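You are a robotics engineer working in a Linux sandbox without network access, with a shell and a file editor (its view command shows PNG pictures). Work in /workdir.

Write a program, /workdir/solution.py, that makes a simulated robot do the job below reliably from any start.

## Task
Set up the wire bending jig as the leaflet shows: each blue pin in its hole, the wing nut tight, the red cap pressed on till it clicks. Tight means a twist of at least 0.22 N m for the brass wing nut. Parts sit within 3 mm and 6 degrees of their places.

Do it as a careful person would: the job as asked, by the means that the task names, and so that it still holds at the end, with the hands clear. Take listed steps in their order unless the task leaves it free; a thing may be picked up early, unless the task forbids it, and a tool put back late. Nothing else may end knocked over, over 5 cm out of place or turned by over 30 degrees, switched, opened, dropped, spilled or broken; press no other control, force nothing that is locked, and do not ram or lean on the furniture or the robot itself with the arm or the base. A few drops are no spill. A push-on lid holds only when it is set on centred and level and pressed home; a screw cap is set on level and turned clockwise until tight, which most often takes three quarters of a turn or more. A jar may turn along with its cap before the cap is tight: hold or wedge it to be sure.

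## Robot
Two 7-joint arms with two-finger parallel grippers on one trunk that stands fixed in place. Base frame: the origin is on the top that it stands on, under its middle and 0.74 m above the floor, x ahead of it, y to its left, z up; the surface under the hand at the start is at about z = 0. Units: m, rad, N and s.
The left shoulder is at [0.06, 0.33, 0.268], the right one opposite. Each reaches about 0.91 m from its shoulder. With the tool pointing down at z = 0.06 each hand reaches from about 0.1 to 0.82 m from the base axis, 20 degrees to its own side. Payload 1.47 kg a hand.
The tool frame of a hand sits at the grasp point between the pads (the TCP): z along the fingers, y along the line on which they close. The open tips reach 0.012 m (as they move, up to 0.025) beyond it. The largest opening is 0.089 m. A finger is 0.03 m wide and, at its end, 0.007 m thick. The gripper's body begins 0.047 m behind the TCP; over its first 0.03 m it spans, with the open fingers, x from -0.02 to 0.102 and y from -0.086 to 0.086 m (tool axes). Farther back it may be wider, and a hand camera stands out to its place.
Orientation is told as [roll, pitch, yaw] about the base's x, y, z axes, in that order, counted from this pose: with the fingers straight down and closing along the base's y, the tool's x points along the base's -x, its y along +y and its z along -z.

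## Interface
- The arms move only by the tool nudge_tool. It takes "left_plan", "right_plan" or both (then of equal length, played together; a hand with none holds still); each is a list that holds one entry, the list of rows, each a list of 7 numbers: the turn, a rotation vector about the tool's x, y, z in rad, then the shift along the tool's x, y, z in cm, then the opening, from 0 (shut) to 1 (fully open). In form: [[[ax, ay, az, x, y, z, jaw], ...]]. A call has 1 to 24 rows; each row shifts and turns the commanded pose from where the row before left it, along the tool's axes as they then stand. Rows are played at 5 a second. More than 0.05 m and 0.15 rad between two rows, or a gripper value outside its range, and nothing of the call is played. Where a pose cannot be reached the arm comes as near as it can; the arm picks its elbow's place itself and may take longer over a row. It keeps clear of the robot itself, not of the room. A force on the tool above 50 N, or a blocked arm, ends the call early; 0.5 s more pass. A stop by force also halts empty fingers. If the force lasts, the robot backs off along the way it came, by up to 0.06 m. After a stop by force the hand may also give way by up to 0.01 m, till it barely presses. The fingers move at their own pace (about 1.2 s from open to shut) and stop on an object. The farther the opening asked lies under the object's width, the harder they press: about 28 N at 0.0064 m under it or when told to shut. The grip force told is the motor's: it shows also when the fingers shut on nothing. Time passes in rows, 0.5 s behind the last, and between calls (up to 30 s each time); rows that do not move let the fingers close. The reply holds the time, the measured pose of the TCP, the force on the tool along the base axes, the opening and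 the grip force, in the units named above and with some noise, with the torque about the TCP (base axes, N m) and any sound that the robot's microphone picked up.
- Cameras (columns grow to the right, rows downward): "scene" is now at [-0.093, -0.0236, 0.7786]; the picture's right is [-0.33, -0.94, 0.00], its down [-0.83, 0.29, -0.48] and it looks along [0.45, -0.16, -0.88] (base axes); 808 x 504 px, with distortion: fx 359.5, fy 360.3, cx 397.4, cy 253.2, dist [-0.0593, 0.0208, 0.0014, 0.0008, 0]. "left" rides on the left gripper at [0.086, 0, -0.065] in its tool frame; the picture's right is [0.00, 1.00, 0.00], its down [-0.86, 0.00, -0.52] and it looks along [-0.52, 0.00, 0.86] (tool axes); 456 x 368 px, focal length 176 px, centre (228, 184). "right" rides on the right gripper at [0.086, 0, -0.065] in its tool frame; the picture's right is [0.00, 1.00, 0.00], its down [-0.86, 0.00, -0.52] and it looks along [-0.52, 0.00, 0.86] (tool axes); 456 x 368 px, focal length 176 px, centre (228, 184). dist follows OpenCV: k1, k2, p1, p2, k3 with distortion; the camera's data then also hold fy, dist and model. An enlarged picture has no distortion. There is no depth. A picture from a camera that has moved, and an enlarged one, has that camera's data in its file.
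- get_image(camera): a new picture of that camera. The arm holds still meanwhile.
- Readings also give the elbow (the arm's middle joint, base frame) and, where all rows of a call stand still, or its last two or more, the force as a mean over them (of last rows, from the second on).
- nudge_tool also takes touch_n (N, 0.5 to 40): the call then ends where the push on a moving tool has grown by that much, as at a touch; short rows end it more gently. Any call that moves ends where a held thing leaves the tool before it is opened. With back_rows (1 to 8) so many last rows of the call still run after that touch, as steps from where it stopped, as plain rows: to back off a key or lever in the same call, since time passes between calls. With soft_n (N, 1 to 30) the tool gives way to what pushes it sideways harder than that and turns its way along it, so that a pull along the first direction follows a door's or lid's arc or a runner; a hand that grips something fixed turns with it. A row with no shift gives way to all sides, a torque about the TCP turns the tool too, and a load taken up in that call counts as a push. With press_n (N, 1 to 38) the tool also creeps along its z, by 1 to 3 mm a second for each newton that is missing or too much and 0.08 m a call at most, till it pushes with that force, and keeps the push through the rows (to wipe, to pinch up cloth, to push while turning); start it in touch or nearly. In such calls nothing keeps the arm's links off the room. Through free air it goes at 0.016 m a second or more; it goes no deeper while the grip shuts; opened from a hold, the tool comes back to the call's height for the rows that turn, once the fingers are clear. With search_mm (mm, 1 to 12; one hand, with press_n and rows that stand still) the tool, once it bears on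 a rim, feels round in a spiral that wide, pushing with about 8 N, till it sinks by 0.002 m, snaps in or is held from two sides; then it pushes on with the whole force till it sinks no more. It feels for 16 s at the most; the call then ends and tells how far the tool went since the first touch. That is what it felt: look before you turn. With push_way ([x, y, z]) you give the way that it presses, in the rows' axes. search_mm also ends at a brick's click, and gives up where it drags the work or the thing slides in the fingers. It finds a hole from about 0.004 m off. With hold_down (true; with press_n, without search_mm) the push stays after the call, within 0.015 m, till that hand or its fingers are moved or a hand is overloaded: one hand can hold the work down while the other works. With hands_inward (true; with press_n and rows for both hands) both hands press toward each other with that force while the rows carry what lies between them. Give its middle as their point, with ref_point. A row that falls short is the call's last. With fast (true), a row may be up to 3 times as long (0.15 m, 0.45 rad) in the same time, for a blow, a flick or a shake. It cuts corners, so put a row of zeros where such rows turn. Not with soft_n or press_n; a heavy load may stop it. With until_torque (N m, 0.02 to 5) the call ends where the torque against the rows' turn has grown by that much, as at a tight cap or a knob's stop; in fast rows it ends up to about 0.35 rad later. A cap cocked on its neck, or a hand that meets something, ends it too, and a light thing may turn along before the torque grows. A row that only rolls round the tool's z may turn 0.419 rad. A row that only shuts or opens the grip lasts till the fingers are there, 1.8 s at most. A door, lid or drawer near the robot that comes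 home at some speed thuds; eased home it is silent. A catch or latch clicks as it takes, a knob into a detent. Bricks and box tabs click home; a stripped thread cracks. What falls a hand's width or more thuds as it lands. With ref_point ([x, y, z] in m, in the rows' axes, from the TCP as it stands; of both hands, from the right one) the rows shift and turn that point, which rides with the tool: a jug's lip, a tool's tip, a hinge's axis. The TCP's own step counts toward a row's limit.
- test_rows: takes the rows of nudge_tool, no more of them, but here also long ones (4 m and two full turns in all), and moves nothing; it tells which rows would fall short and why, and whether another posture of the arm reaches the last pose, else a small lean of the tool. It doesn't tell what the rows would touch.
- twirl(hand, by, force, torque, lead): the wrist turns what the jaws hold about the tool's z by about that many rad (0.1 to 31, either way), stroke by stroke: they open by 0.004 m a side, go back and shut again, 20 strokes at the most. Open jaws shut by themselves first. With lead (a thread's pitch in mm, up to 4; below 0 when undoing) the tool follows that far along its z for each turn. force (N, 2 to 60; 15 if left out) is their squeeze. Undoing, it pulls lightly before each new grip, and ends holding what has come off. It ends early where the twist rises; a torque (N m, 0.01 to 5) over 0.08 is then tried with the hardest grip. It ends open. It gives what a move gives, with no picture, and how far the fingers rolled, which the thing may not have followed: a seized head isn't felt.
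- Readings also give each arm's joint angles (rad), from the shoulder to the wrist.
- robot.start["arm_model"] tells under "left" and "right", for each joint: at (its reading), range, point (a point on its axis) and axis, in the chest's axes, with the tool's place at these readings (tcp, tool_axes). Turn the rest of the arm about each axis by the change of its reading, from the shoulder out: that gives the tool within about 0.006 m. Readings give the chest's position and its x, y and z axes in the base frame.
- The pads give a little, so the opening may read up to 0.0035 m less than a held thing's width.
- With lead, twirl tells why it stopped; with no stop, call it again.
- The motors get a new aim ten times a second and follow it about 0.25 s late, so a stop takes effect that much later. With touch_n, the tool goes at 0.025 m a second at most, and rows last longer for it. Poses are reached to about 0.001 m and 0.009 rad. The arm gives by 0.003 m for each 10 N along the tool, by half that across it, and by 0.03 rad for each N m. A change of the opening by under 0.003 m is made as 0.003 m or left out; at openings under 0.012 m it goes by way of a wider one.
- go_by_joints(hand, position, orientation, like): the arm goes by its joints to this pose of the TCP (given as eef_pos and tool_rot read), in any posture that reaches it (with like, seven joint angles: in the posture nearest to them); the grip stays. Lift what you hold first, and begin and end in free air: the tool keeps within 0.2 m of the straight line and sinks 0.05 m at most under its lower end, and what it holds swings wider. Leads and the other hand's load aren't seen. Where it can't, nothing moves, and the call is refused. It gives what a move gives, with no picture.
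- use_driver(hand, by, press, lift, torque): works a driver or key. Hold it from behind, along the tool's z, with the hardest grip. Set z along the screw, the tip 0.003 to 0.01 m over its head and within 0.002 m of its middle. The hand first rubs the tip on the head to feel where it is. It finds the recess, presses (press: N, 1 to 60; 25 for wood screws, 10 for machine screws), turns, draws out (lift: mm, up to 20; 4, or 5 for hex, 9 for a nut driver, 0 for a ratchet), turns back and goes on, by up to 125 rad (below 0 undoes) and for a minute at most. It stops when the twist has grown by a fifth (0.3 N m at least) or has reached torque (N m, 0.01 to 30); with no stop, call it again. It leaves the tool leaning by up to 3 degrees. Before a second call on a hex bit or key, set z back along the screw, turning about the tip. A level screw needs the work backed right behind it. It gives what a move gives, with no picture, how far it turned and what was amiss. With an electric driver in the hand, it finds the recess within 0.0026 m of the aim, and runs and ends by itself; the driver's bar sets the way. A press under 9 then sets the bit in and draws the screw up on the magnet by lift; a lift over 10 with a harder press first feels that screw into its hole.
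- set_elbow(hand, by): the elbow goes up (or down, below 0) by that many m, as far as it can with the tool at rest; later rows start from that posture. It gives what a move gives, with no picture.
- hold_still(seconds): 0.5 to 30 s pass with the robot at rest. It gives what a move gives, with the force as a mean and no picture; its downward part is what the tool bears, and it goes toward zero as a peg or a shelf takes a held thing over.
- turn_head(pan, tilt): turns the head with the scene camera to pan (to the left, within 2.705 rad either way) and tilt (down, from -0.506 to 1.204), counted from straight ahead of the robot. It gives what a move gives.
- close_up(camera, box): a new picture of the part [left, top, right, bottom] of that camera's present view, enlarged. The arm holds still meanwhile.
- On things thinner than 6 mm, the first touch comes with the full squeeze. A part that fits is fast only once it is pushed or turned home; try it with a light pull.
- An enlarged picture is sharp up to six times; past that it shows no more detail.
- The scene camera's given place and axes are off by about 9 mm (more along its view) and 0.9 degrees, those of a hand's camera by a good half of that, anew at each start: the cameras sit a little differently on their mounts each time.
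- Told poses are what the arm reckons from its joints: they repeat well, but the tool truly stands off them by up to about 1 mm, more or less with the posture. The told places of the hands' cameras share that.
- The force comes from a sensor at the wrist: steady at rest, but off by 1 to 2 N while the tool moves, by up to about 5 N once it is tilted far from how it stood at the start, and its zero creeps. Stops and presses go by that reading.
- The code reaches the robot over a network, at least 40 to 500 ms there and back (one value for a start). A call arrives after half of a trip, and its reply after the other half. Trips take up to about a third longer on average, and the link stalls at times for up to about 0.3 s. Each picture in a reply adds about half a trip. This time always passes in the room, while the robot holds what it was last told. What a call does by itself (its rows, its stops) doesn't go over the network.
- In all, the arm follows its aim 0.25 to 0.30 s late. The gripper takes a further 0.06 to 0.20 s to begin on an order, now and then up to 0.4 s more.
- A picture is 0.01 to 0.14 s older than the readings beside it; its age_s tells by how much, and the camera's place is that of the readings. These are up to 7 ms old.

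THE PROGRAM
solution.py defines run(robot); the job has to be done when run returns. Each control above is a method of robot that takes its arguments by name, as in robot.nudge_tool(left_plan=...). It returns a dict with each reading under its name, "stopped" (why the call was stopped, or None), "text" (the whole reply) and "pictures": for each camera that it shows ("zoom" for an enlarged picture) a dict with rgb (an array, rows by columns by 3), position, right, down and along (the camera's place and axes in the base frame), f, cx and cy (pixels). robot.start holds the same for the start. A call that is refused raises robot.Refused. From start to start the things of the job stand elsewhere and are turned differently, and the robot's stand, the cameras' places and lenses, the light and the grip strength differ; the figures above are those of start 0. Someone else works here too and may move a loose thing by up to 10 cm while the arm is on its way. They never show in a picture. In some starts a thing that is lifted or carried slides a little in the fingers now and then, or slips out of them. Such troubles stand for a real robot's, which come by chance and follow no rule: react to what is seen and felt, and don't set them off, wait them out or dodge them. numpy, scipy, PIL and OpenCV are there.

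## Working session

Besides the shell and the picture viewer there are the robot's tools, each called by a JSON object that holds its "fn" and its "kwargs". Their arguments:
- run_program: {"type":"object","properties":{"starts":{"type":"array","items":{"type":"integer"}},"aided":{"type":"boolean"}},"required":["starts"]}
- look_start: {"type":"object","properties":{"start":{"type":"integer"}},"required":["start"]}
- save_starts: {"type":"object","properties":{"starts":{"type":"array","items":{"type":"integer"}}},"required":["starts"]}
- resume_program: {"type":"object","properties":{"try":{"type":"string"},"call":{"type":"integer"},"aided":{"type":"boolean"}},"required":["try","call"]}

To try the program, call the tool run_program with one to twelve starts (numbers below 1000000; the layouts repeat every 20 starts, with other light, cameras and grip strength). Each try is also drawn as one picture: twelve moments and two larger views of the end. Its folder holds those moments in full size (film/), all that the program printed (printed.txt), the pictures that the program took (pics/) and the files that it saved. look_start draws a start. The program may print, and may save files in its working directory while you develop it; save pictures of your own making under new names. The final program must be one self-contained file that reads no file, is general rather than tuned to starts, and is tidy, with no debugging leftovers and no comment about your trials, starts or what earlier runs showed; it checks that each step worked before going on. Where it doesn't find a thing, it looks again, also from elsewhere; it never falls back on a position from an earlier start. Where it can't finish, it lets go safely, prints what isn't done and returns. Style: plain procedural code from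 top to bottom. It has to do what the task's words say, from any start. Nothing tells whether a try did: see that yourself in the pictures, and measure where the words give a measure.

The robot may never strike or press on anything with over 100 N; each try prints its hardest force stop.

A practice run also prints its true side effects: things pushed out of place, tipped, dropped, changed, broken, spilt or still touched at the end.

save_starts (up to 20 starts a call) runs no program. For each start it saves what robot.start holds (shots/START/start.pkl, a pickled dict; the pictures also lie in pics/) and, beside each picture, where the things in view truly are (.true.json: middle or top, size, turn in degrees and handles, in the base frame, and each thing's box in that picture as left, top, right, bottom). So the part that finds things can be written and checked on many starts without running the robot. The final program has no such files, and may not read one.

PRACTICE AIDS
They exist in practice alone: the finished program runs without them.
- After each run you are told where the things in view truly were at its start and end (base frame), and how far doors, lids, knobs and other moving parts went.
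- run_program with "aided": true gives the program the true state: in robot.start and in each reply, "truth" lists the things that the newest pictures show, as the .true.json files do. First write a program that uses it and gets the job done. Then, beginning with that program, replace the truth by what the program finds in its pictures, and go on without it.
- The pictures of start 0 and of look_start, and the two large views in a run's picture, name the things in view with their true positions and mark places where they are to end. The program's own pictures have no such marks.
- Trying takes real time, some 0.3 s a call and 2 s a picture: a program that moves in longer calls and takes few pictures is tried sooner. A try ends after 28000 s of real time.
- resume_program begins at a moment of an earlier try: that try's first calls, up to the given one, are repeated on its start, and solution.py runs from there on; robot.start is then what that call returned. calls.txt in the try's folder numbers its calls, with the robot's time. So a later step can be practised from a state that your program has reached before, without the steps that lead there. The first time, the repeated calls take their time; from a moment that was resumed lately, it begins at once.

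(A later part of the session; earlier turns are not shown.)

```bash
cd /workdir && cat src/s07_look.py src/s08_survey.py
```

```text
# ---------------------------------------------------------------- taking pictures

def enlarge(job, name, told, target, half):
    """An enlarged picture of half (m) to each side of target, from a camera that is told to be at that pose."""
    whole = dict(job[name]["lens"], camera=told @ job[name]["mount"])
    reach = np.clip(half * whole["f"] / length(target - told[:3, 3]) / whole["size"][0], 1 / 12, 1 / 2) * whole["size"]
    middle = np.clip(project(whole, target), reach, whole["size"] - reach)
    reply = job["robot"].close_up(camera=name, box=[int(round(v)) for v in (*(middle - reach), *(middle + reach))])
    return make_view(reply["pictures"]["zoom"], job[name], told)


def finger_blockers(tool, opening):
    return [faces(apply(tool, solid)) for solid in finger_solids(opening)[:4]]


def hand_view(job, hand, target, half, heights=None):
    note(job, job["robot"].hold_still(seconds=0.5))
    tool = tool_of(job, hand)
    return dict(enlarge(job, hand, tool @ LENS, target, half), blockers=finger_blockers(tool, opening_of(job, hand)), heights=heights)


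def scene_view(job, target, half, heights=None):
    return dict(enlarge(job, "scene", job["scene"]["told"], target, half), heights=heights)


def looking_at(target, axes, distance):
    """The tool poses with these axes from which the hand's camera looks straight at target."""
    return pose(target - axes @ (LENS[:3, 3] + distance * LENS[:3, 2]), axes)


# ---------------------------------------------------------------- the plate, the cameras' mounts and the surroundings

def read_plate(view, rough):
    """The plate's pose by this picture alone, the holes that show and their pixels."""
    plate = spot_plate(view, rough[:3, 3], (0.16, 0.18), turn_of(rough[:3, :3])[2] + np.radians([-2, 0, 2]))[1]
    for reach, least in ((7 * MM, 10), (5 * MM, 10), (2.5 * MM, 21)):
        numbers, pixels = find_holes(view, plate, HOLES, reach)
        if len(numbers) < least:
            return None
        plate = fit_holes(view, plate, HOLES[numbers], pixels)
    return plate, HOLES[numbers], pixels


def set_balance(camera, view, plate):
    """The plate is grey: its colour in the picture gives the camera's colour cast."""
    camera["balance"] = camera["balance"] + np.median(sample(view["tones"], project(view, apply(plate, BLANKS))[None])[0, :, 1:], 0)


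def find_plate(job):
    """The plate's rough pose from the scene camera, looked for with the head turned several ways."""
    for pan in (0.0, 0.3, -0.3):
        note(job, job["robot"].turn_head(pan=pan, tilt=1.07))
        picture = job["robot"].get_image(camera="scene")["pictures"]["scene"]
        axes = Rotation.from_matrix(np.array([picture["right"], picture["down"], picture["along"]]).T).as_matrix()
        job["scene"]["told"] = pose(picture["position"], axes)
        middle = about("z", pan) @ np.array([0.37, 0.0, PLATE_TOP])
        view = scene_view(job, middle, 0.4)
        score, plate = spot_plate(view, middle, (0.25, 0.36), np.radians(np.arange(-20, 21, 2)))
        if score > 0.6:
            return plate
    raise RuntimeError("the plate is nowhere to be seen")


def map_of(job, fixtures, extras):
    heights = np.zeros(MAP_CELLS, np.float32)
    for corners in [apply(job["plate"], solid) for solid in fixtures] + extras:
        stamp(heights, corners)
    return heights


def find_leaflet(job):
    """The room that the leaflet and its prop take up, by the bright outline of the sheet."""
    view = scene_view(job, apply(job["plate"], [0.25, 0, 0.1]), 0.4)
    places = grid(np.arange(0.12, 0.24, 3 * MM), np.arange(-0.22, 0.22, 4 * MM), np.radians(np.arange(-6, 7, 2)))
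    frames = job["plate"] @ pose(places * [1, 1, 0] + (3 * MM - PLATE_TOP) * UP, about("z", places[:, 2]) @ about("y", 0.515))
    outlines = [np.vstack([grid([0], np.arange(-180, 181, 40), [-out, 302 + out]), grid([0], [-210 - out, 210 + out], np.arange(20, 300, 40))])
                for out in (-2, 2)]
    inside, outside = (sample(view["tones"][..., 0], project(view, apply(frames, outline * MM))) for outline in outlines)
    rough = frames[(inside - outside).clip(0, 0.3).mean(1).argmax()]
    sheet = refine(LEAFLET, rough, [view], (4, 3, 2, 2), hold=(rough, [0.01, 0.005, 0.03, 0.01, 0.01, MM]))
    corners = apply(sheet, LEAFLET["corners"])
    return np.vstack([corners, corners * [1, 1, 0] + [0.06, 0, 0]])


def add_cloth(job):
    """Put the shirt beside the board on the map, as a heap that rises steeply from its orange outline."""
    middle = apply(job["plate"], [-0.03, 0.63, -0.033])
    view = scene_view(job, middle, 0.35)
    orange, points = top_view(view, paint_map(view, "orange"), middle, (0.24, 0.195))
    outline = cv2.morphologyEx(cv2.morphologyEx((orange > 0.5).astype(np.uint8), cv2.MORPH_OPEN, disc(4)), cv2.MORPH_CLOSE, disc(12))
    heap = np.minimum(1.5 * 2 * MM * cv2.distanceTransform(outline, cv2.DIST_L2, 5), 0.13).repeat(2, 0).repeat(2, 1)
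    low = ((points[0, 0, :2] - MAP_CORNER) / MM).astype(int)
    patch = job["ground"][low[0]:low[0] + heap.shape[0], low[1]:low[1] + heap.shape[1]]
    np.maximum(patch, heap[:patch.shape[0], :patch.shape[1]], out=patch)


def calibrate_hand(job, hand):
    """Look at the plate from several sides and solve for the camera's mount and the plate's pose, which is returned."""
    arm, room, sights = job[hand], room_of(job), []
    middle = apply(job["plate"], hole(2, 2))
    outward = np.arctan2(*(arm["points"][0] - middle)[1::-1])
    for yaw, pitch, aside in ((-2.0, 0, 0), (-1.0, 0.6, 0), (0, 0, 0.06), (0, 0, -0.06), (1.0, 0.6, 0), (2.0, 0, 0),
                              (1, 0, 0), (-1, 0, 0), (0, -0.25, 0)):
        axes = facing(outward + yaw, pitch)
        tool = looking_at(middle + aside * axes[:, 1], axes, 0.22)
        costs, angles = reach_costs(job, hand, tool[None], room)
        if len(sights) < 6 and np.isfinite(costs[0]) and travel(job, hand, tool, angles[0], room):
            view = hand_view(job, hand, middle, 0.15)
            reading = read_plate(view, job["plate"])
            if reading is not None:
                sights.append((view, *reading))
    if len(sights) < 4:
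        raise RuntimeError(f"the {hand} camera cannot make out the plate")

    def poses(x):
        return pose(x[3:6], turn(x[:3])), job["plate"] @ pose((x[6], x[7], 0), about("z", x[8]))

    def misses(x):
        mount, plate = poses(x)
        return np.concatenate([(project(dict(view, camera=view["told"] @ mount), apply(plate, holes)) - pixels).ravel()
                               for view, _, holes, pixels in sights] + [x[:3] * 150])

    arm["mount"], plate = poses(least_squares(misses, np.zeros(9), loss="soft_l1", x_scale=0.01).x)
    set_balance(arm, *sights[0][:2])
    return plate


def calibrate_scene(job):
    """Correct the scene camera's mount by the plate, whose pose the hands have measured."""
    view = scene_view(job, job["plate"][:3, 3], 0.2)
    reading = read_plate(view, job["plate"])
    if reading is None:
        raise RuntimeError("the scene camera cannot make out the plate")

    def misses(x):
        seen = project(dict(view, camera=view["told"] @ pose(x[3:], turn(x[:3]))), apply(job["plate"], reading[1]))
        return np.r_[(seen - reading[2]).ravel() / 0.15, x[:3] / 0.02, x[3:] / 0.01]

    x = least_squares(misses, np.zeros(6), loss="soft_l1", x_scale=0.01).x
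    job["scene"]["mount"] = pose(x[3:], turn(x[:3]))
    set_balance(job["scene"], view, reading[0])


def get_bearings(job):
    """Measure the plate and the cameras, and map all that stays where it is."""
    for hand in HANDS:
        park(job, hand)
    job["plate"] = find_plate(job)
    unknown = [box((-200, 150), (-480, 480), (-36, 30)), box((-200, 200), (430, 800), (-36, 100)),
               np.vstack([box((130, 360), (-350, 350), (-36, -35)), box((270, 360), (-350, 350), (-36, 245))])]
    job["ground"] = map_of(job, FIXTURES, [apply(job["plate"], solid) for solid in unknown])
    left, right = (calibrate_hand(job, hand) for hand in HANDS)
    job["plate"] = job["sighted"] = pose((left + right)[:3, 3] / 2, turn(turn_of(left[:3, :3]) / 2 + turn_of(right[:3, :3]) / 2))
    park(job, HANDS[-1])
    calibrate_scene(job)
    job["leaflet"] = find_leaflet(job)
    job["ground"] = map_of(job, FIXTURES, [job["leaflet"]])
    job["floor"] = cv2.erode(map_of(job, FIXTURES[:2], [job["leaflet"]]), disc(2))
    add_cloth(job)


# ---------------------------------------------------------------- finding the parts

SURE, DOUBTFUL = 0.75, 0.4


def next_seed(job, kind, views, tried):
    """The plainest spot of a part's paint that nothing known accounts for and that is not near one tried, with its view."""
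    paint, known = PARTS[kind]["paint"], solids_of(job)
    if paint in ("white", "black"):
        known += [job["leaflet"]] + [apply(job["plate"], solid) for solid in (CRADLE if paint == "black" else [LABEL])]
    best = (0.02, None, None)
    for view in views:
        unknown = paint_map(view, paint) * (1 - cv2.dilate(silhouette(view, known), disc(2)))
        spots, points = top_view(view, unknown, job["plate"][:3, 3] * [1, 1, 0] + [-0.04, 0, 0.022], (0.34, 0.72))
        score = cv2.GaussianBlur(spots, (0, 0), 4) - cv2.GaussianBlur(spots, (0, 0), 9)
        peaks = (score == cv2.dilate(score, disc(5))) & (score > 0.02) & (height_at(job["ground"], points) < 0.07)
        for point, value in zip(points[peaks], score[peaks]):
            value *= ramp(np.abs(project(view, point) / view["tones"].shape[1::-1] - 0.5).max(), 0.52, 0.4)
            if value > best[0] and all(length(point - other) > 0.012 for other in tried):
                best = (value, point, view)
    return best[1:]


def adopt(job, kind, frame):
    """Note a find as a missing part of its kind, unless it lies within something known."""
    if (all(part["frame"] is None or apart(part["frame"], frame) > 0.011 for part in job["parts"])
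            and all(what != kind or apart(mirage, frame) > 0.015 for what, mirage in job["mirages"])
            and frame[2, 3] > height_at(job["ground"], frame[:3, 3])):
        for part in missing(job, kind)[:1]:
            part["frame"] = frame


def missing(job, kind):
    return [part for part in job["parts"] if part["kind"] == kind and part["frame"] is None]


def spot_parts(job, views, least=DOUBTFUL):
    """Give a rough pose to each part that has none and shows in one of the views, the plainest finds first."""
    finds = []
    for kind, model in PARTS.items():
        tried = []
        while missing(job, kind) and len(tried) < 10:
            point, view = next_seed(job, kind, views, tried)
            if point is None:
                break
            tried.append(point)
            frame, fit = locate(model, [view], point, 0.012, job["floor"])
            if fit > SURE:
                adopt(job, kind, frame)
            elif fit > least:
                finds.append((fit, kind, frame))
    for _, kind, frame in sorted(finds, key=lambda find: -find[0]):
        adopt(job, kind, frame)


def loose_parts(job):
    return [part for part in job["parts"] if part["frame"] is not None and not part["done"]]


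def survey(job, least=DOUBTFUL):
    """Look the bench over from the head: forget the parts that have left their places and find the missing ones."""
    for hand in HANDS:
        park(job, hand)
    views = [scene_view(job, apply(job["plate"], [x, y, -0.03]), 0.25, job["ground"]) for x in (-0.13, 0.1) for y in (0.4, 0, -0.38)]
    for part in loose_parts(job):
        model = PARTS[part["kind"]]
        view = min(views, key=lambda view: length(project(view, part["frame"][:3, 3]) - np.array(view["tones"].shape[1::-1]) / 2))
        if likeness(model, refine(model, part["frame"], [view], (3, 2, 1), hold=(part["frame"], [0.1] * 3 + [3 * MM] * 3)), [view], 0.6) < DOUBTFUL:
            part["frame"] = None
    spot_parts(job, views, least)
    job["stale"] = False


def viewpoints(job, target, distance, room, heights, points):
    """Ways to look at target, each a cost, a hand, a tool pose and joint angles; hidden points make one dearer.
    Beside an arm's foot the camera may have to keep its distance and aim past the target."""
    axes = np.concatenate([facing(np.radians(np.arange(0, 360, 30)), pitch) for pitch in (-0.2, 0.1, 0.5)])
    outward = from_foot(job, target)
    asides = np.repeat([0.0, 0.05, 0.1] if length(outward) < 0.2 else [0.0], len(axes))
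    tools, ways = shifted(np.resize(looking_at(target, axes, distance), (len(asides), 4, 4)), asides[:, None] * unit(outward)), []
    hidden = np.array([1 - unblocked(dict(camera=tool @ LENS, blockers=finger_blockers(tool, WIDEST), heights=heights), points).mean()
                       for tool in tools])
    clear = headroom(room["near"][..., -1], tools, gripper_points(WIDEST)[0]) > 0.02
    for hand in HANDS:
        costs, angles = reach_costs(job, hand, tools, room)
        costs += 6 * hidden + 12 * asides + 0.7 * job[hand]["parked"]
        ways += [(costs[k], hand, tools[k], angles[k]) for k in np.flatnonzero(np.isfinite(costs) & clear)]
    return ways


def sweep(job, kind):
    """Search the bench with the hands' cameras, the places hidden from the head first, until a part of that kind shows."""
    spots = [(-0.2, 0.33), (-0.2, -0.33), (0.15, 0.33), (0.15, 0), (0, 0), (-0.02, 0.3), (-0.02, -0.3), (-0.2, 0), (0.15, -0.33),
             (-0.1, 0.55), (0.1, 0.55), (-0.1, -0.55), (0.1, -0.55), (-0.34, 0.15), (-0.34, -0.15)]
    room, wanted = room_of(job), len(missing(job, kind))
    for x, y in spots:
        target = apply(job["plate"], [x, y, -0.02])
        ways = viewpoints(job, target, 0.3, room, job["ground"], target + grid([-0.08, 0.08], [-0.08, 0.08], [0.01]))
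        for _, hand, tool, angles in sorted(ways, key=lambda way: way[0] - 3 * (way[2] @ LENS)[2, 2] ** 2)[:3]:
            if len(missing(job, kind)) == wanted and travel(job, hand, tool, angles, room):
                set_jaw(job, hand, WIDEST)
                spot_parts(job, [hand_view(job, hand, target, 0.2, job["ground"])], SURE - 0.15)
                break


def close_views(job, part, count=2):
    """Pictures of a part from a hand's camera, from directions well apart."""
    model, target = PARTS[part["kind"]], part["frame"][:3, 3]
    room, heights, views = room_of(job), heights_of(job, part), []
    points = apply(part["frame"], model["skin"])
    points = points[points[:, 2] >= np.median(points[:, 2])] + 3 * MM * UP
    half = max(0.075, 1.3 * model["radius"])
    ways = viewpoints(job, target, 0.19 if half < 0.1 else 0.26, room, heights, points)

    def price(way):
        sight = target - (way[2] @ LENS)[:3, 3]
        alike = sum(ramp(angle_between(sight, target - view["camera"][:3, 3]), 1.1, 0.3) for view in views)
        return way[0] + 5 * alike + 0.7 * job[way[1]]["parked"] + 0.1 * np.abs(way[3] - joints_of(job, way[1])).max()

    for _ in range(min(count + 4, len(ways))):
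        _, hand, tool, angles = ways.pop(min(range(len(ways)), key=lambda k: price(ways[k])))
        if len(views) < count and travel(job, hand, tool, angles, room):
            set_jaw(job, hand, WIDEST)
            views.append(hand_view(job, hand, target, half, heights))
    return views


def on_plate(job, frame):
    return (np.abs(apply(inverse(job["plate"]), frame[:3, 3])[:2]) < FIXTURES[0].max(0)[:2]).all()


def sight_plate(job, views):
    """Note the plate's pose as a hand's camera sees it, if enough holes show; the plate has some play in its cleats."""
    def moved(x):
        return job["plate"] @ pose(x[:3], about("z", x[3]))

    def misses(x, sights):
        return np.concatenate([(project(view, apply(moved(x), HOLES[numbers])) - pixels).ravel() for view, numbers, pixels in sights]
                              + [x * [200, 200, 200, 40]])

    x = np.zeros(4)
    for reach in (5 * MM, 3 * MM):
        sights = [(view, *find_holes(view, moved(x), HOLES, reach)) for view in views]
        if sum(len(numbers) for _, numbers, _ in sights) > 4:
            x = least_squares(misses, x, loss="soft_l1", f_scale=0.3, x_scale=MM, args=(sights,)).x
    job["sighted"] = moved(x)


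def follow_plate(job):
    """If the plate was last seen well off its mapped pose, move it there with all that is fitted to it."""
    shift = shifted(job["sighted"], (PLATE_TOP - job["sighted"][2, 3]) * UP) @ inverse(job["plate"])
    holes = apply(job["plate"], HOLES)
    if length(apply(shift, holes) - holes).max() > 1.3 * MM:
        job["plate"] = shift @ job["plate"]
        for part in job["parts"]:
            part["frame"] = shift @ part["frame"] if part["done"] else part["frame"]


def inspect(job, part):
    """Measure a part and its neighbours from close by; tells whether it is there."""
    views = close_views(job, part)
    if len(views) < 2:
        return False
    for other in sorted(loose_parts(job), key=lambda other: apart(other["frame"], part["frame"]))[::-1]:
        model = PARTS[other["kind"]]
        if apart(other["frame"], part["frame"]) < 0.06:
            heights = heights_of(job, other)
            frame, fit = locate(model, [dict(view, heights=heights) for view in views], other["frame"][:3, 3], 0.016)
            if fit > 0.5:
                other["frame"] = squared_up(model, frame)
                gap = headroom(job["floor"], other["frame"], model["corners"])
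                other["frame"][2, 3] -= gap * (abs(gap) < 1.5 * MM)
    if on_plate(job, part["frame"]):
        sight_plate(job, views)
    if fit <= 0.5:
        job["mirages"].append((part["kind"], part["frame"]))
        part["frame"], job["stale"] = None, True
    return fit > 0.5
```

```bash
cd /workdir && cat src/s09_plan.py src/s10_handle.py
```

```text
# ---------------------------------------------------------------- choosing how to move a part

STEEPEST = np.radians(66)


def holds_of(grip, symmetry):
    """The ways to apply a grip: tool poses in the part's frame, their costs, and the tool's attitudes with each one's number."""
    if "holds" not in grip:
        middle = grip["patch"].mean(0)
        side = unit(np.cross(grip["axis"], UP if abs(grip["axis"][2]) < 0.5 else np.eye(3)[1]))
        level = np.array([side, grip["axis"], np.cross(side, grip["axis"])]).T
        spun = symmetry in ("round", "ends") and grip["axis"][2] == 0
        pitches = [0.0] if symmetry in ("round", "ends") and not spun else np.radians(np.arange(0, 360, 7.5))
        attitudes = np.concatenate([level @ about("z", flip) @ about("y", np.array(pitches)) for flip in (0, np.pi)[:2 - spun]])
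        offsets = grid(np.arange(-24, 25, 4), [0], np.arange(-12, 15, 1.5)) * MM - fingertip(grip["width"]) * UP
        numbers = np.repeat(np.arange(len(attitudes)), len(offsets))
        tools = pose(middle, attitudes[numbers]) @ pose(np.tile(offsets, (len(attitudes), 1)))
        local = (grip["patch"] - tools[:, None, :3, 3]) @ tools[:, :3, :3]
        inset = np.minimum(15 * MM - np.abs(local[..., 0]), fingertip(grip["width"]) - local[..., 2])
        share = ramp(inset, 0, MM) / np.maximum(ramp(inset, 0, MM).sum(1, keepdims=True), 1e-9)
        centre = share @ (grip["patch"] - middle)
        extent = np.sqrt(np.maximum(share @ length(grip["patch"] - middle) ** 2 - length(centre) ** 2, 0))
        costs = (grip["cost"] + 2 * ramp(extent, 4.5 * MM, MM) + 1.5 * ramp(inset.max(1), 7 * MM, 2 * MM)
                 + 30 * length(centre) + 40 * np.abs(np.tile(offsets[:, 0], len(attitudes))))
        keep = (extent > MM) & (inset.max(1) > 2.5 * MM) & ((inset.min(1) > 0) | (not grip["whole"]))
        grip["holds"] = dict(tools=tools[keep], costs=costs[keep], attitudes=pose(middle, attitudes), numbers=numbers[keep])
    return grip["holds"]


def equals(model, frame, flips=False):
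    """The poses in which a part looks the same as at frame, those end over end only if asked."""
    count = {"round": 24, "ends": 24, "half": 2}.get(model["symmetry"], 1)
    frames = frame @ pose(axes=about("z", np.arange(count) * 2 * np.pi / count))
    return np.concatenate([frames, frames @ pose(axes=about("x", np.pi))]) if flips and model["symmetry"] == "ends" else frames


def nearest_equal(model, frame, near):
    """Of the poses in which a part looks as at frame, the one that is turned least from near."""
    if model["symmetry"] in ("round", "ends"):
        axis = frame[:3, 2] * (-1 if model["symmetry"] == "ends" and frame[:3, 2] @ near[:3, 2] < 0 else 1)
        return pose(frame[:3, 3], turn(unit(np.cross(near[:3, 2], axis)) * angle_between(near[:3, 2], axis)) @ near[:3, :3])
    return min(equals(model, frame), key=lambda other: length(turn_of(other[:3, :3] @ near[:3, :3].T)))


def squared_up(model, frame):
    """A part that all but stands on an end is taken to do so; any other round part is spun so that its y axis is level."""
    axes = frame[:3, :3]
    if model["symmetry"] == "ends" and axes[2, 2] < 0:
        axes = axes @ about("x", np.pi)
    if abs(axes[2, 2]) > np.cos(0.04):
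        axes = turn(np.cross(axes[:, 2], UP * np.sign(axes[2, 2]))) @ axes
    elif model["symmetry"] in ("round", "ends"):
        level = unit(np.cross(UP, axes[:, 2]))
        axes = np.array([np.cross(level, axes[:, 2]), level, axes[:, 2]]).T
    return pose(frame[:3, 3], axes)


def tilt_costs(grip, tools):
    """Leaning costs; the fingers come straight down, so the line they close on has to be nearly level."""
    lean, roll = angle_between(tools[..., :3, 2], -UP), np.abs(tools[..., 2, 1])
    level = roll < (grip["opening"] - grip["width"] - 4 * MM) / (32 * MM)
    return np.where((lean < STEEPEST) & level, 0.3 * lean + 0.8 * lean ** 2 + 3 * roll, np.inf)


def drop_costs(frames):
    return 400 * (frames[:, 2, 3] - frames[:, 2, 3].min())


def clearance_costs(room, tools, points, needs):
    placed = apply(tools, points)
    spare = (placed[..., 2:] - height_at(room["near"], placed) - needs[:, None]).min(1)
    return np.where(spare[:, 0] > 0, 0.6 * ramp(spare[:, 0], 2 * MM, 0) + (spare[:, 1:] < 0) @ [1.0, 0.4], np.inf)


def rough_costs(job, hand, grip, holds, ends, room, limit):
    """For either end of a move, each hold and each pose of the part there: a cost that is mostly under the exact one."""
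    points, needs = gripper_points(grip["width"], grip["opening"])
    few = np.union1d(ConvexHull(points).vertices[::3], np.flatnonzero(points[:, 2] > points[:, 2].max() - 0.1 * MM)[::4])
    attitudes = [frames @ holds["attitudes"][:, None] @ pose(-0.022 * UP) for frames in ends]
    costs = [tilt_costs(grip, tools) + drop_costs(frames) for tools, frames in zip(attitudes, ends)]
    for end in (0, 1):
        fine = costs[end] + costs[1 - end].min(1, keepdims=True) + holds["costs"].min() < limit
        costs[end][~fine] = np.inf
        if fine.any():
            costs[end][fine] += reach_costs(job, hand, attitudes[end][fine], room)[0]
    costs = [cost[holds["numbers"]] for cost in costs]
    for end in (0, 1):
        fine = costs[end] + (costs[1 - end].min(1) + holds["costs"])[:, None] < limit
        costs[end][~fine] = np.inf
        for rows, columns in zip(*(np.array_split(index, fine.sum() // 10000 + 1) for index in np.nonzero(fine))):
            costs[end][rows, columns] += clearance_costs(room, ends[end][columns] @ holds["tools"][rows], points[few], needs[few])
    return costs


def best_hold(job, hand, grip, holds, ends, room, limit):
    """The cheapest hold, if under limit, that suits one of the part's poses at either end of a move.
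    Rough costs are replaced by exact ones for as long as they promise better."""
    costs = rough_costs(job, hand, grip, holds, ends, room, limit)
    exact, best = [np.zeros(cost.shape, bool) for cost in costs], None
    for _ in range(50):
        totals = holds["costs"] + costs[0].min(1) + costs[1].min(1)
        rows = np.argsort(totals)[:50]
        rows = rows[totals[rows] < limit]
        if not len(rows):
            break
        choices = [cost[rows].argmin(1) for cost in costs]
        for frames, cost, known, columns in zip(ends, costs, exact, choices):
            fresh = rows[~known[rows, columns]], columns[~known[rows, columns]]
            if len(fresh[0]):
                tools = frames[fresh[1]] @ holds["tools"][fresh[0]]
                cost[fresh] = (tilt_costs(grip, tools) + drop_costs(frames)[fresh[1]] + reach_costs(job, hand, tools, room)[0]
                               + clearance_costs(room, tools, *gripper_points(grip["width"], grip["opening"])))
                known[fresh] = True
        sums = holds["costs"][rows] + costs[0][rows, choices[0]] + costs[1][rows, choices[1]]
        k = sums.argmin()
        if sums[k] < limit:
            best = dict(cost=sums[k], hand=hand, grip=grip, tool=holds["tools"][rows[k]],
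                        source=ends[0][choices[0][k]], target=ends[1][choices[1][k]])
            limit = sums[k] - 0.2
    return best


def best_move(job, part, targets, room, limit, for_screwing=False):
    """The cheapest way, if under limit, to take a part to one of targets; for screwing it must be held along its axis."""
    model, best = PARTS[part["kind"]], None
    ends = equals(model, part["frame"]), targets
    for hand in sorted(HANDS, key=lambda hand: length(job[hand]["points"][0] - part["frame"][:3, 3])):
        for grip in model["grips"][:1 if for_screwing else None]:
            holds = holds_of(grip, model["symmetry"])
            if for_screwing:
                centred = (holds["tools"][:, 2, 2] < -0.9999) & (length(holds["tools"][:, :2, 3]) < 0.1 * MM)
                holds = dict(holds, costs=np.where(centred, holds["costs"], np.inf))
            best = best_hold(job, hand, grip, holds, ends, room, best["cost"] - 0.2 if best else limit) or best
    return best


def free_spots(job, part):
    """A clear spot of the board on either side of the plate."""
    clear = np.abs(heights_of(job, part) - BOARD_TOP) < MM
    spots = []
    for side in (1, -1):
        places = apply(job["plate"], grid(np.arange(-130, 21, 10), side * np.arange(150, 380, 10), [-22]) * MM)
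        space = height_at(cv2.distanceTransform(clear.astype(np.uint8), cv2.DIST_L2, 5), places) * MM
        spots.append(places[np.argmax(np.minimum(space, 0.06) - 0.1 * length(places - apply(job["plate"], [0, side * 0.19, 0])))])
    return spots


def reachable_from_top(job, frames, room):
    """For poses of a part on its side, whether a hand can lean over toward its top to take it and stand it up."""
    yaws = np.arctan2(frames[:, 1, 2], frames[:, 0, 2])
    leanings = [pose(frames[:, :3, 3], axes) @ pose(-0.022 * UP) for axes in (facing(yaws, 1.05), facing(yaws + np.pi, -0.52))]
    points, needs = gripper_points(0.03)
    behind = points[:, 2] < -0.02
    return np.min([reach_costs(job, hand, tools, room)[0] + clearance_costs(room, tools, points[behind], needs[behind])
                   for hand in HANDS for tools in leanings], axis=0) < 3


def lying_at(model, spots, attitude, yaws):
    corners = model["corners"] @ attitude.T
    lying = pose(-np.r_[(corners.min(0) + corners.max(0))[:2] / 2, corners[:, 2].min()], attitude)
    return np.array([pose(spot, about("z", yaw)) @ lying for spot in spots for yaw in yaws])


def resting_poses(job, part, rest, room):
    """The poses in that attitude at which a part can be let go, on a free spot of the board or a trifle over it.
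    A squat round part will also right itself if it is stood on its rim a little tipped."""
    model, spots, yaws = PARTS[part["kind"]], free_spots(job, part), np.radians(np.arange(0, 360, 30))
    if rest is CRADLED:
        return equals(model, job["plate"] @ CRADLED)
    spun = model["symmetry"] in ("round", "ends") and rest is UPRIGHT
    frames = lying_at(model, spots, rest, [0.0] if spun else yaws)
    if spun and part["kind"] != "pin":
        frames = np.concatenate([frames, lying_at(model, spots, about("y", 0.5), yaws)])
    elif abs(rest[2, 2]) < 0.1:
        handy = reachable_from_top(job, frames, room)
        frames = frames[handy] if handy.any() else frames
    frames = np.concatenate([equals(model, frame, True) for frame in frames])
    frames = frames[headroom(room["bare"], frames, model["skin"]) > -MM]
    return frames if spun or model["symmetry"] == "ends" else np.concatenate([frames, shifted(frames, 4 * MM * UP)])


def pinches(model, frame):
    """Tool poses all round a part as it lies in which the pads, closing on a level line, touch it opposite each other
    and not with their very rims; also the part's width at each, and each one's cost."""
    points = apply(frame, np.vstack([skin(solid, 2 * MM) for solid in model["solids"]]))
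    offsets, found = grid(np.arange(-24, 25, 2), [0], np.arange(-12, 15, 1.5)) * MM - fingertip(0.02) * UP, []
    for yaw, pitch in np.radians(grid(np.arange(0, 180, 15), np.arange(-45, 46, 15))):
        attitude = pose(points.mean(0), facing(yaw, pitch))
        x, y, z = apply(inverse(attitude), points).T
        inset = np.minimum(15 * MM - np.abs(x - offsets[:, :1]), fingertip(0.02) - z + offsets[:, 2:])
        ends, centres, spreads, flaws = [], [], [], 0
        for side in (y, -y):
            end = np.where(inset > 1.2 * MM, side, -1).max(1)
            touching = (inset > 1.2 * MM) & (side > end[:, None] - 0.6 * MM)
            means = touching @ np.c_[x, z, x * x + z * z] / np.maximum(touching.sum(1, keepdims=True), 1)
            ends.append(end)
            centres.append(means[:, :2])
            spreads.append(np.sqrt(np.maximum(means[:, 2] - length(means[:, :2]) ** 2, 0)))
            flaws = flaws + np.where(np.where(inset > -1.2 * MM, side, -1).max(1) > end + MM, np.inf, 0)
            flaws = flaws + 0.6 * ramp(spreads[-1], 3 * MM, 0) + ramp((touching * inset).max(1), 6 * MM, MM)
        widths = ends[0] + ends[1]
        skews = (length(centres[0] - centres[1]) - spreads[0] - spreads[1]).clip(0) / widths.clip(MM)
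        costs = flaws + 8 * skews + 40 * length(centres[0] + centres[1]) + 0.8 * pitch ** 2
        keep = np.isfinite(costs) & (skews < 0.35) & (widths > 6 * MM) & (widths < 70 * MM)
        tools = attitude @ pose((offsets + np.outer(ends[0] - ends[1], [0, 0.5, 0]))[keep])
        found += [(tools @ pose(axes=about("z", flip)), widths[keep], costs[keep]) for flip in (0, np.pi)]
    return (np.concatenate(column) for column in zip(*found))


def makeshift_move(job, part, room):
    """The best way to take a part that lies too awkwardly for its own grips, only to set it down elsewhere; or None."""
    tools, widths, costs = pinches(PARTS[part["kind"]], part["frame"])
    sizes, best = np.ceil(widths / (4 * MM)) * 4, None
    for size in np.unique(sizes):
        pinch, index = grip((0, 1, 0), size, 0), np.flatnonzero(sizes == size)
        points, needs = gripper_points(pinch["width"] - 4 * MM, pinch["opening"])
        tips = points[:, 2] > points[:, 2].max() - MM
        index = index[np.isfinite(clearance_costs(room, tools[index], points[tips], needs[tips]))]
        index = index[np.argsort(costs[index])[:1500]]
        cramped = clearance_costs(room, tools[index], points, needs)
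        for hand in HANDS if len(index) else ():
            totals = costs[index] + cramped + reach_costs(job, hand, tools[index], room)[0]
            if totals.min() < (best["cost"] if best else np.inf):
                best = dict(cost=totals.min(), hand=hand, grip=pinch, source=part["frame"],
                            tool=inverse(part["frame"]) @ tools[index[totals.argmin()]])
    return best


def plan_move(job, part, seat=None):
    """The best next move of a part: to its seat on the plate if one is given, or else to where it is easier to take."""
    model, room = PARTS[part["kind"]], room_of(job, part)
    rests = [resting_poses(job, part, rest, room) for rest in model["rests"]]
    for limit in (1.2, 2.5, 4, 6, 9, 14, 25):
        if limit == 25 and part["rest"] == np.inf:
            move = makeshift_move(job, part, room)
            if move:
                return dict(move, rest=len(rests))
        move = seat is not None and best_move(job, part, equals(model, seat, True), room, limit, part["kind"] == "nut")
        if move:
            return dict(move, rest=None)
        for rank, frames in enumerate(rests):
            spare = limit - 2.5 - 4 * rank
            move = rank < part["rest"] and spare > 0 and len(frames) and best_move(job, part, frames, room, spare)
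            if move:
                return dict(move, rest=rank)
    return None


# ---------------------------------------------------------------- picking up and setting down

def holding(job, hand):
    """Whether the part is still between the fingers; if not, it is given up for lost."""
    arm = job[hand]
    if arm["held"] is not None and opening_of(job, hand) < 3 * MM:
        arm["held"]["rest"], arm["held"], job["stale"] = np.inf, None, True
    return arm["held"] is not None


def let_go(job, hand):
    """Open the fingers a little and lift them clear."""
    arm = job[hand]
    if holding(job, hand):
        arm["held"]["frame"], arm["held"] = tool_of(job, hand) @ arm["hold"], None
    set_jaw(job, hand, arm["release"])
    rise(job, hand, 0.05, 0.01)


def middle_of(model, frame):
    return apply(frame, (model["corners"].min(0) + model["corners"].max(0)) / 2)


def pick(job, part, move):
    """Take a part as planned after a last look at it; tells whether the hand has it."""
    hand, model, source = move["hand"], PARTS[part["kind"]], move["source"]
    arm, hover = job[hand], shifted(source @ move["tool"], 0.055 * UP)
    if not travel(job, hand, hover, solve(arm, hover[None])[0][0], room_of(job)):
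        return False
    set_jaw(job, hand, WIDEST)
    view = hand_view(job, hand, middle_of(model, source), min(model["radius"] + 0.025, 0.12), heights_of(job, part))
    seen = settle(model, source, [view], [0.05, 0.05, 0.05, 2 * MM, 2 * MM, 0.7 * MM])[0]
    if likeness(model, seen, [view], 0.35) < 0.5 or apart(seen, source) > 4 * MM or turn_apart(model, seen, source) > 0.2:
        return False
    goal = shifted(source @ move["tool"], seen[:3, 3] - source[:3, 3])
    arm["release"] = move["grip"]["opening"]
    set_jaw(job, hand, arm["release"])
    if slide(job, hand, shifted(goal, 0.045 * UP)):
        slide(job, hand, goal, 0.005, touch_n=6)
    if apart(tool_of(job, hand), goal) < 2.5 * MM:
        set_jaw(job, hand, 0.0)
        arm["held"], arm["hold"], part["frame"] = part, inverse(move["tool"]), None
        lifted = holding(job, hand) and rise(job, hand, 0.055, 0.01, touch_n=15)
        if lifted and check_hold(job, hand):
            return True
        if holding(job, hand):
            slide(job, hand, goal, 0.005, touch_n=5)
        part["frame"] = source
    job["refused"].append((hand, goal))
    let_go(job, hand)
    return False


def check_hold(job, hand):
    """Measure how the part lies in the fingers, where it may have slid; tells whether it shows there."""
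    arm = job[hand]
    if not holding(job, hand):
        return False
    model, tool = PARTS[arm["held"]["kind"]], tool_of(job, hand)
    view = hand_view(job, hand, middle_of(model, tool @ arm["hold"]), min(model["radius"] + 0.016, 0.1))
    tool = view["told"] @ inverse(LENS)
    own = dict(view, camera=LENS @ arm["mount"], blockers=finger_blockers(np.eye(4), opening_of(job, hand)))
    seen, share = settle(model, arm["hold"], [own], [0.02, 0.1, 0.02, 2 * MM, 0.5 * MM, 1.5 * MM])
    if share < 0.7:
        guesses = inverse(tool) @ np.array(search(model, [view], apply(tool, arm["hold"][:3, 3]), 0.014))
        fits = [settle(model, refine(model, guess, [own], (4, 3, 2, 1.4, 1)), [own], [0.3] * 3 + [8 * MM] * 3) for guess in guesses]
        seen, share = max(fits + [(seen, share)], key=lambda fit: fit[1] - 0.3 * turn_apart(model, fit[0], arm["hold"]) - 12 * apart(fit[0], arm["hold"]))
    if share > 0.55:
        arm["hold"] = nearest_equal(model, seen, arm["hold"])
    return holding(job, hand) and share > 0.55


def plate_shift(job, hand, target):
    """The small motion that takes the plate from its mapped pose to where the hand sees it in its present posture."""
    sight_plate(job, [hand_view(job, hand, (target + apply(job["plate"], hole(2, 2))) / 2, 0.12, heights_of(job))])
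    return job["sighted"] @ inverse(job["plate"])


def handiest(job, hand, targets, room):
    """The one of a part's target poses that the hand can best bring it to as it now holds it, or None."""
    arm = job[hand]
    tools = targets @ inverse(arm["hold"])
    lean = angle_between(tools[:, :3, 2], -UP)
    fine = np.flatnonzero(lean < STEEPEST + 0.15)
    if not len(fine):
        return None
    points = gripper_points(round(opening_of(job, hand), 3), arm["release"])
    costs = (reach_costs(job, hand, tools[fine], room)[0] + lean[fine] ** 2 + drop_costs(targets)[fine]
             + clearance_costs(room, shifted(tools[fine], 2 * MM * UP), *points) + 0.5 * apart(tools[fine], arm["aim"]))
    return targets[fine[costs.argmin()]] if np.isfinite(costs.min()) else None


def line_up(job, hand, targets, height):
    """Bring the held part to that height over one of targets; returns the tool's pose with the part there, or None."""
    arm, room = job[hand], room_of(job)
    for _ in range(4):
        target = handiest(job, hand, targets, room) if holding(job, hand) else None
        if target is None:
            return None
        hover = shifted(target @ inverse(arm["hold"]), (height + 0.015) * UP)
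        if not travel(job, hand, hover, solve(arm, hover[None])[0][0], room) or not check_hold(job, hand):
            continue
        model, now = PARTS[arm["held"]["kind"]], hover @ arm["hold"]
        if turn_apart(model, now, target) < 0.06 and apart(now, shifted(target, (height + 0.015) * UP)) < 3 * MM:
            wanted = nearest_equal(model, target, now)
            if on_plate(job, target):
                wanted = plate_shift(job, hand, target[:3, 3]) @ wanted
            goal = wanted @ inverse(arm["hold"])
            if slide(job, hand, shifted(goal, height * UP)):
                return goal
    return None


def set_down(job, hand, rests):
    """Put the held part down in the first of these attitudes that can be had; tells whether it could."""
    part = job[hand]["held"]
    for rest in rests:
        goal = line_up(job, hand, resting_poses(job, part, rest, room_of(job)), 0.03) if holding(job, hand) else None
        if goal is not None:
            slide(job, hand, shifted(goal, -5 * MM * UP), 0.003, touch_n=4)
            let_go(job, hand)
            part["rest"] = next((rank for rank, other in enumerate(PARTS[part["kind"]]["rests"]) if other is rest), np.inf)
            return True
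    return False


def put_aside(job, hand):
    """Free the hand: set down what it holds, if need be just as it lies in the fingers or on whatever is under it."""
    arm = job[hand]
    if holding(job, hand) and not set_down(job, hand, [*PARTS[arm["held"]["kind"]]["rests"], (arm["aim"] @ arm["hold"])[:3, :3]]):
        if holding(job, hand):
            room = room_of(job)
            spot = min(free_spots(job, arm["held"]), key=lambda spot: length(spot - arm["points"][0]))
            over = pose(spot + 0.09 * UP, facing(np.arctan2(*(spot - arm["points"][0])[1::-1])))
            travel(job, hand, over, solve(arm, over[None])[0][0], room)
            slide(job, hand, pose(arm["aim"][:3, 3] * [1, 1, 0], arm["aim"][:3, :3]), 0.005, touch_n=4)
        let_go(job, hand)
```

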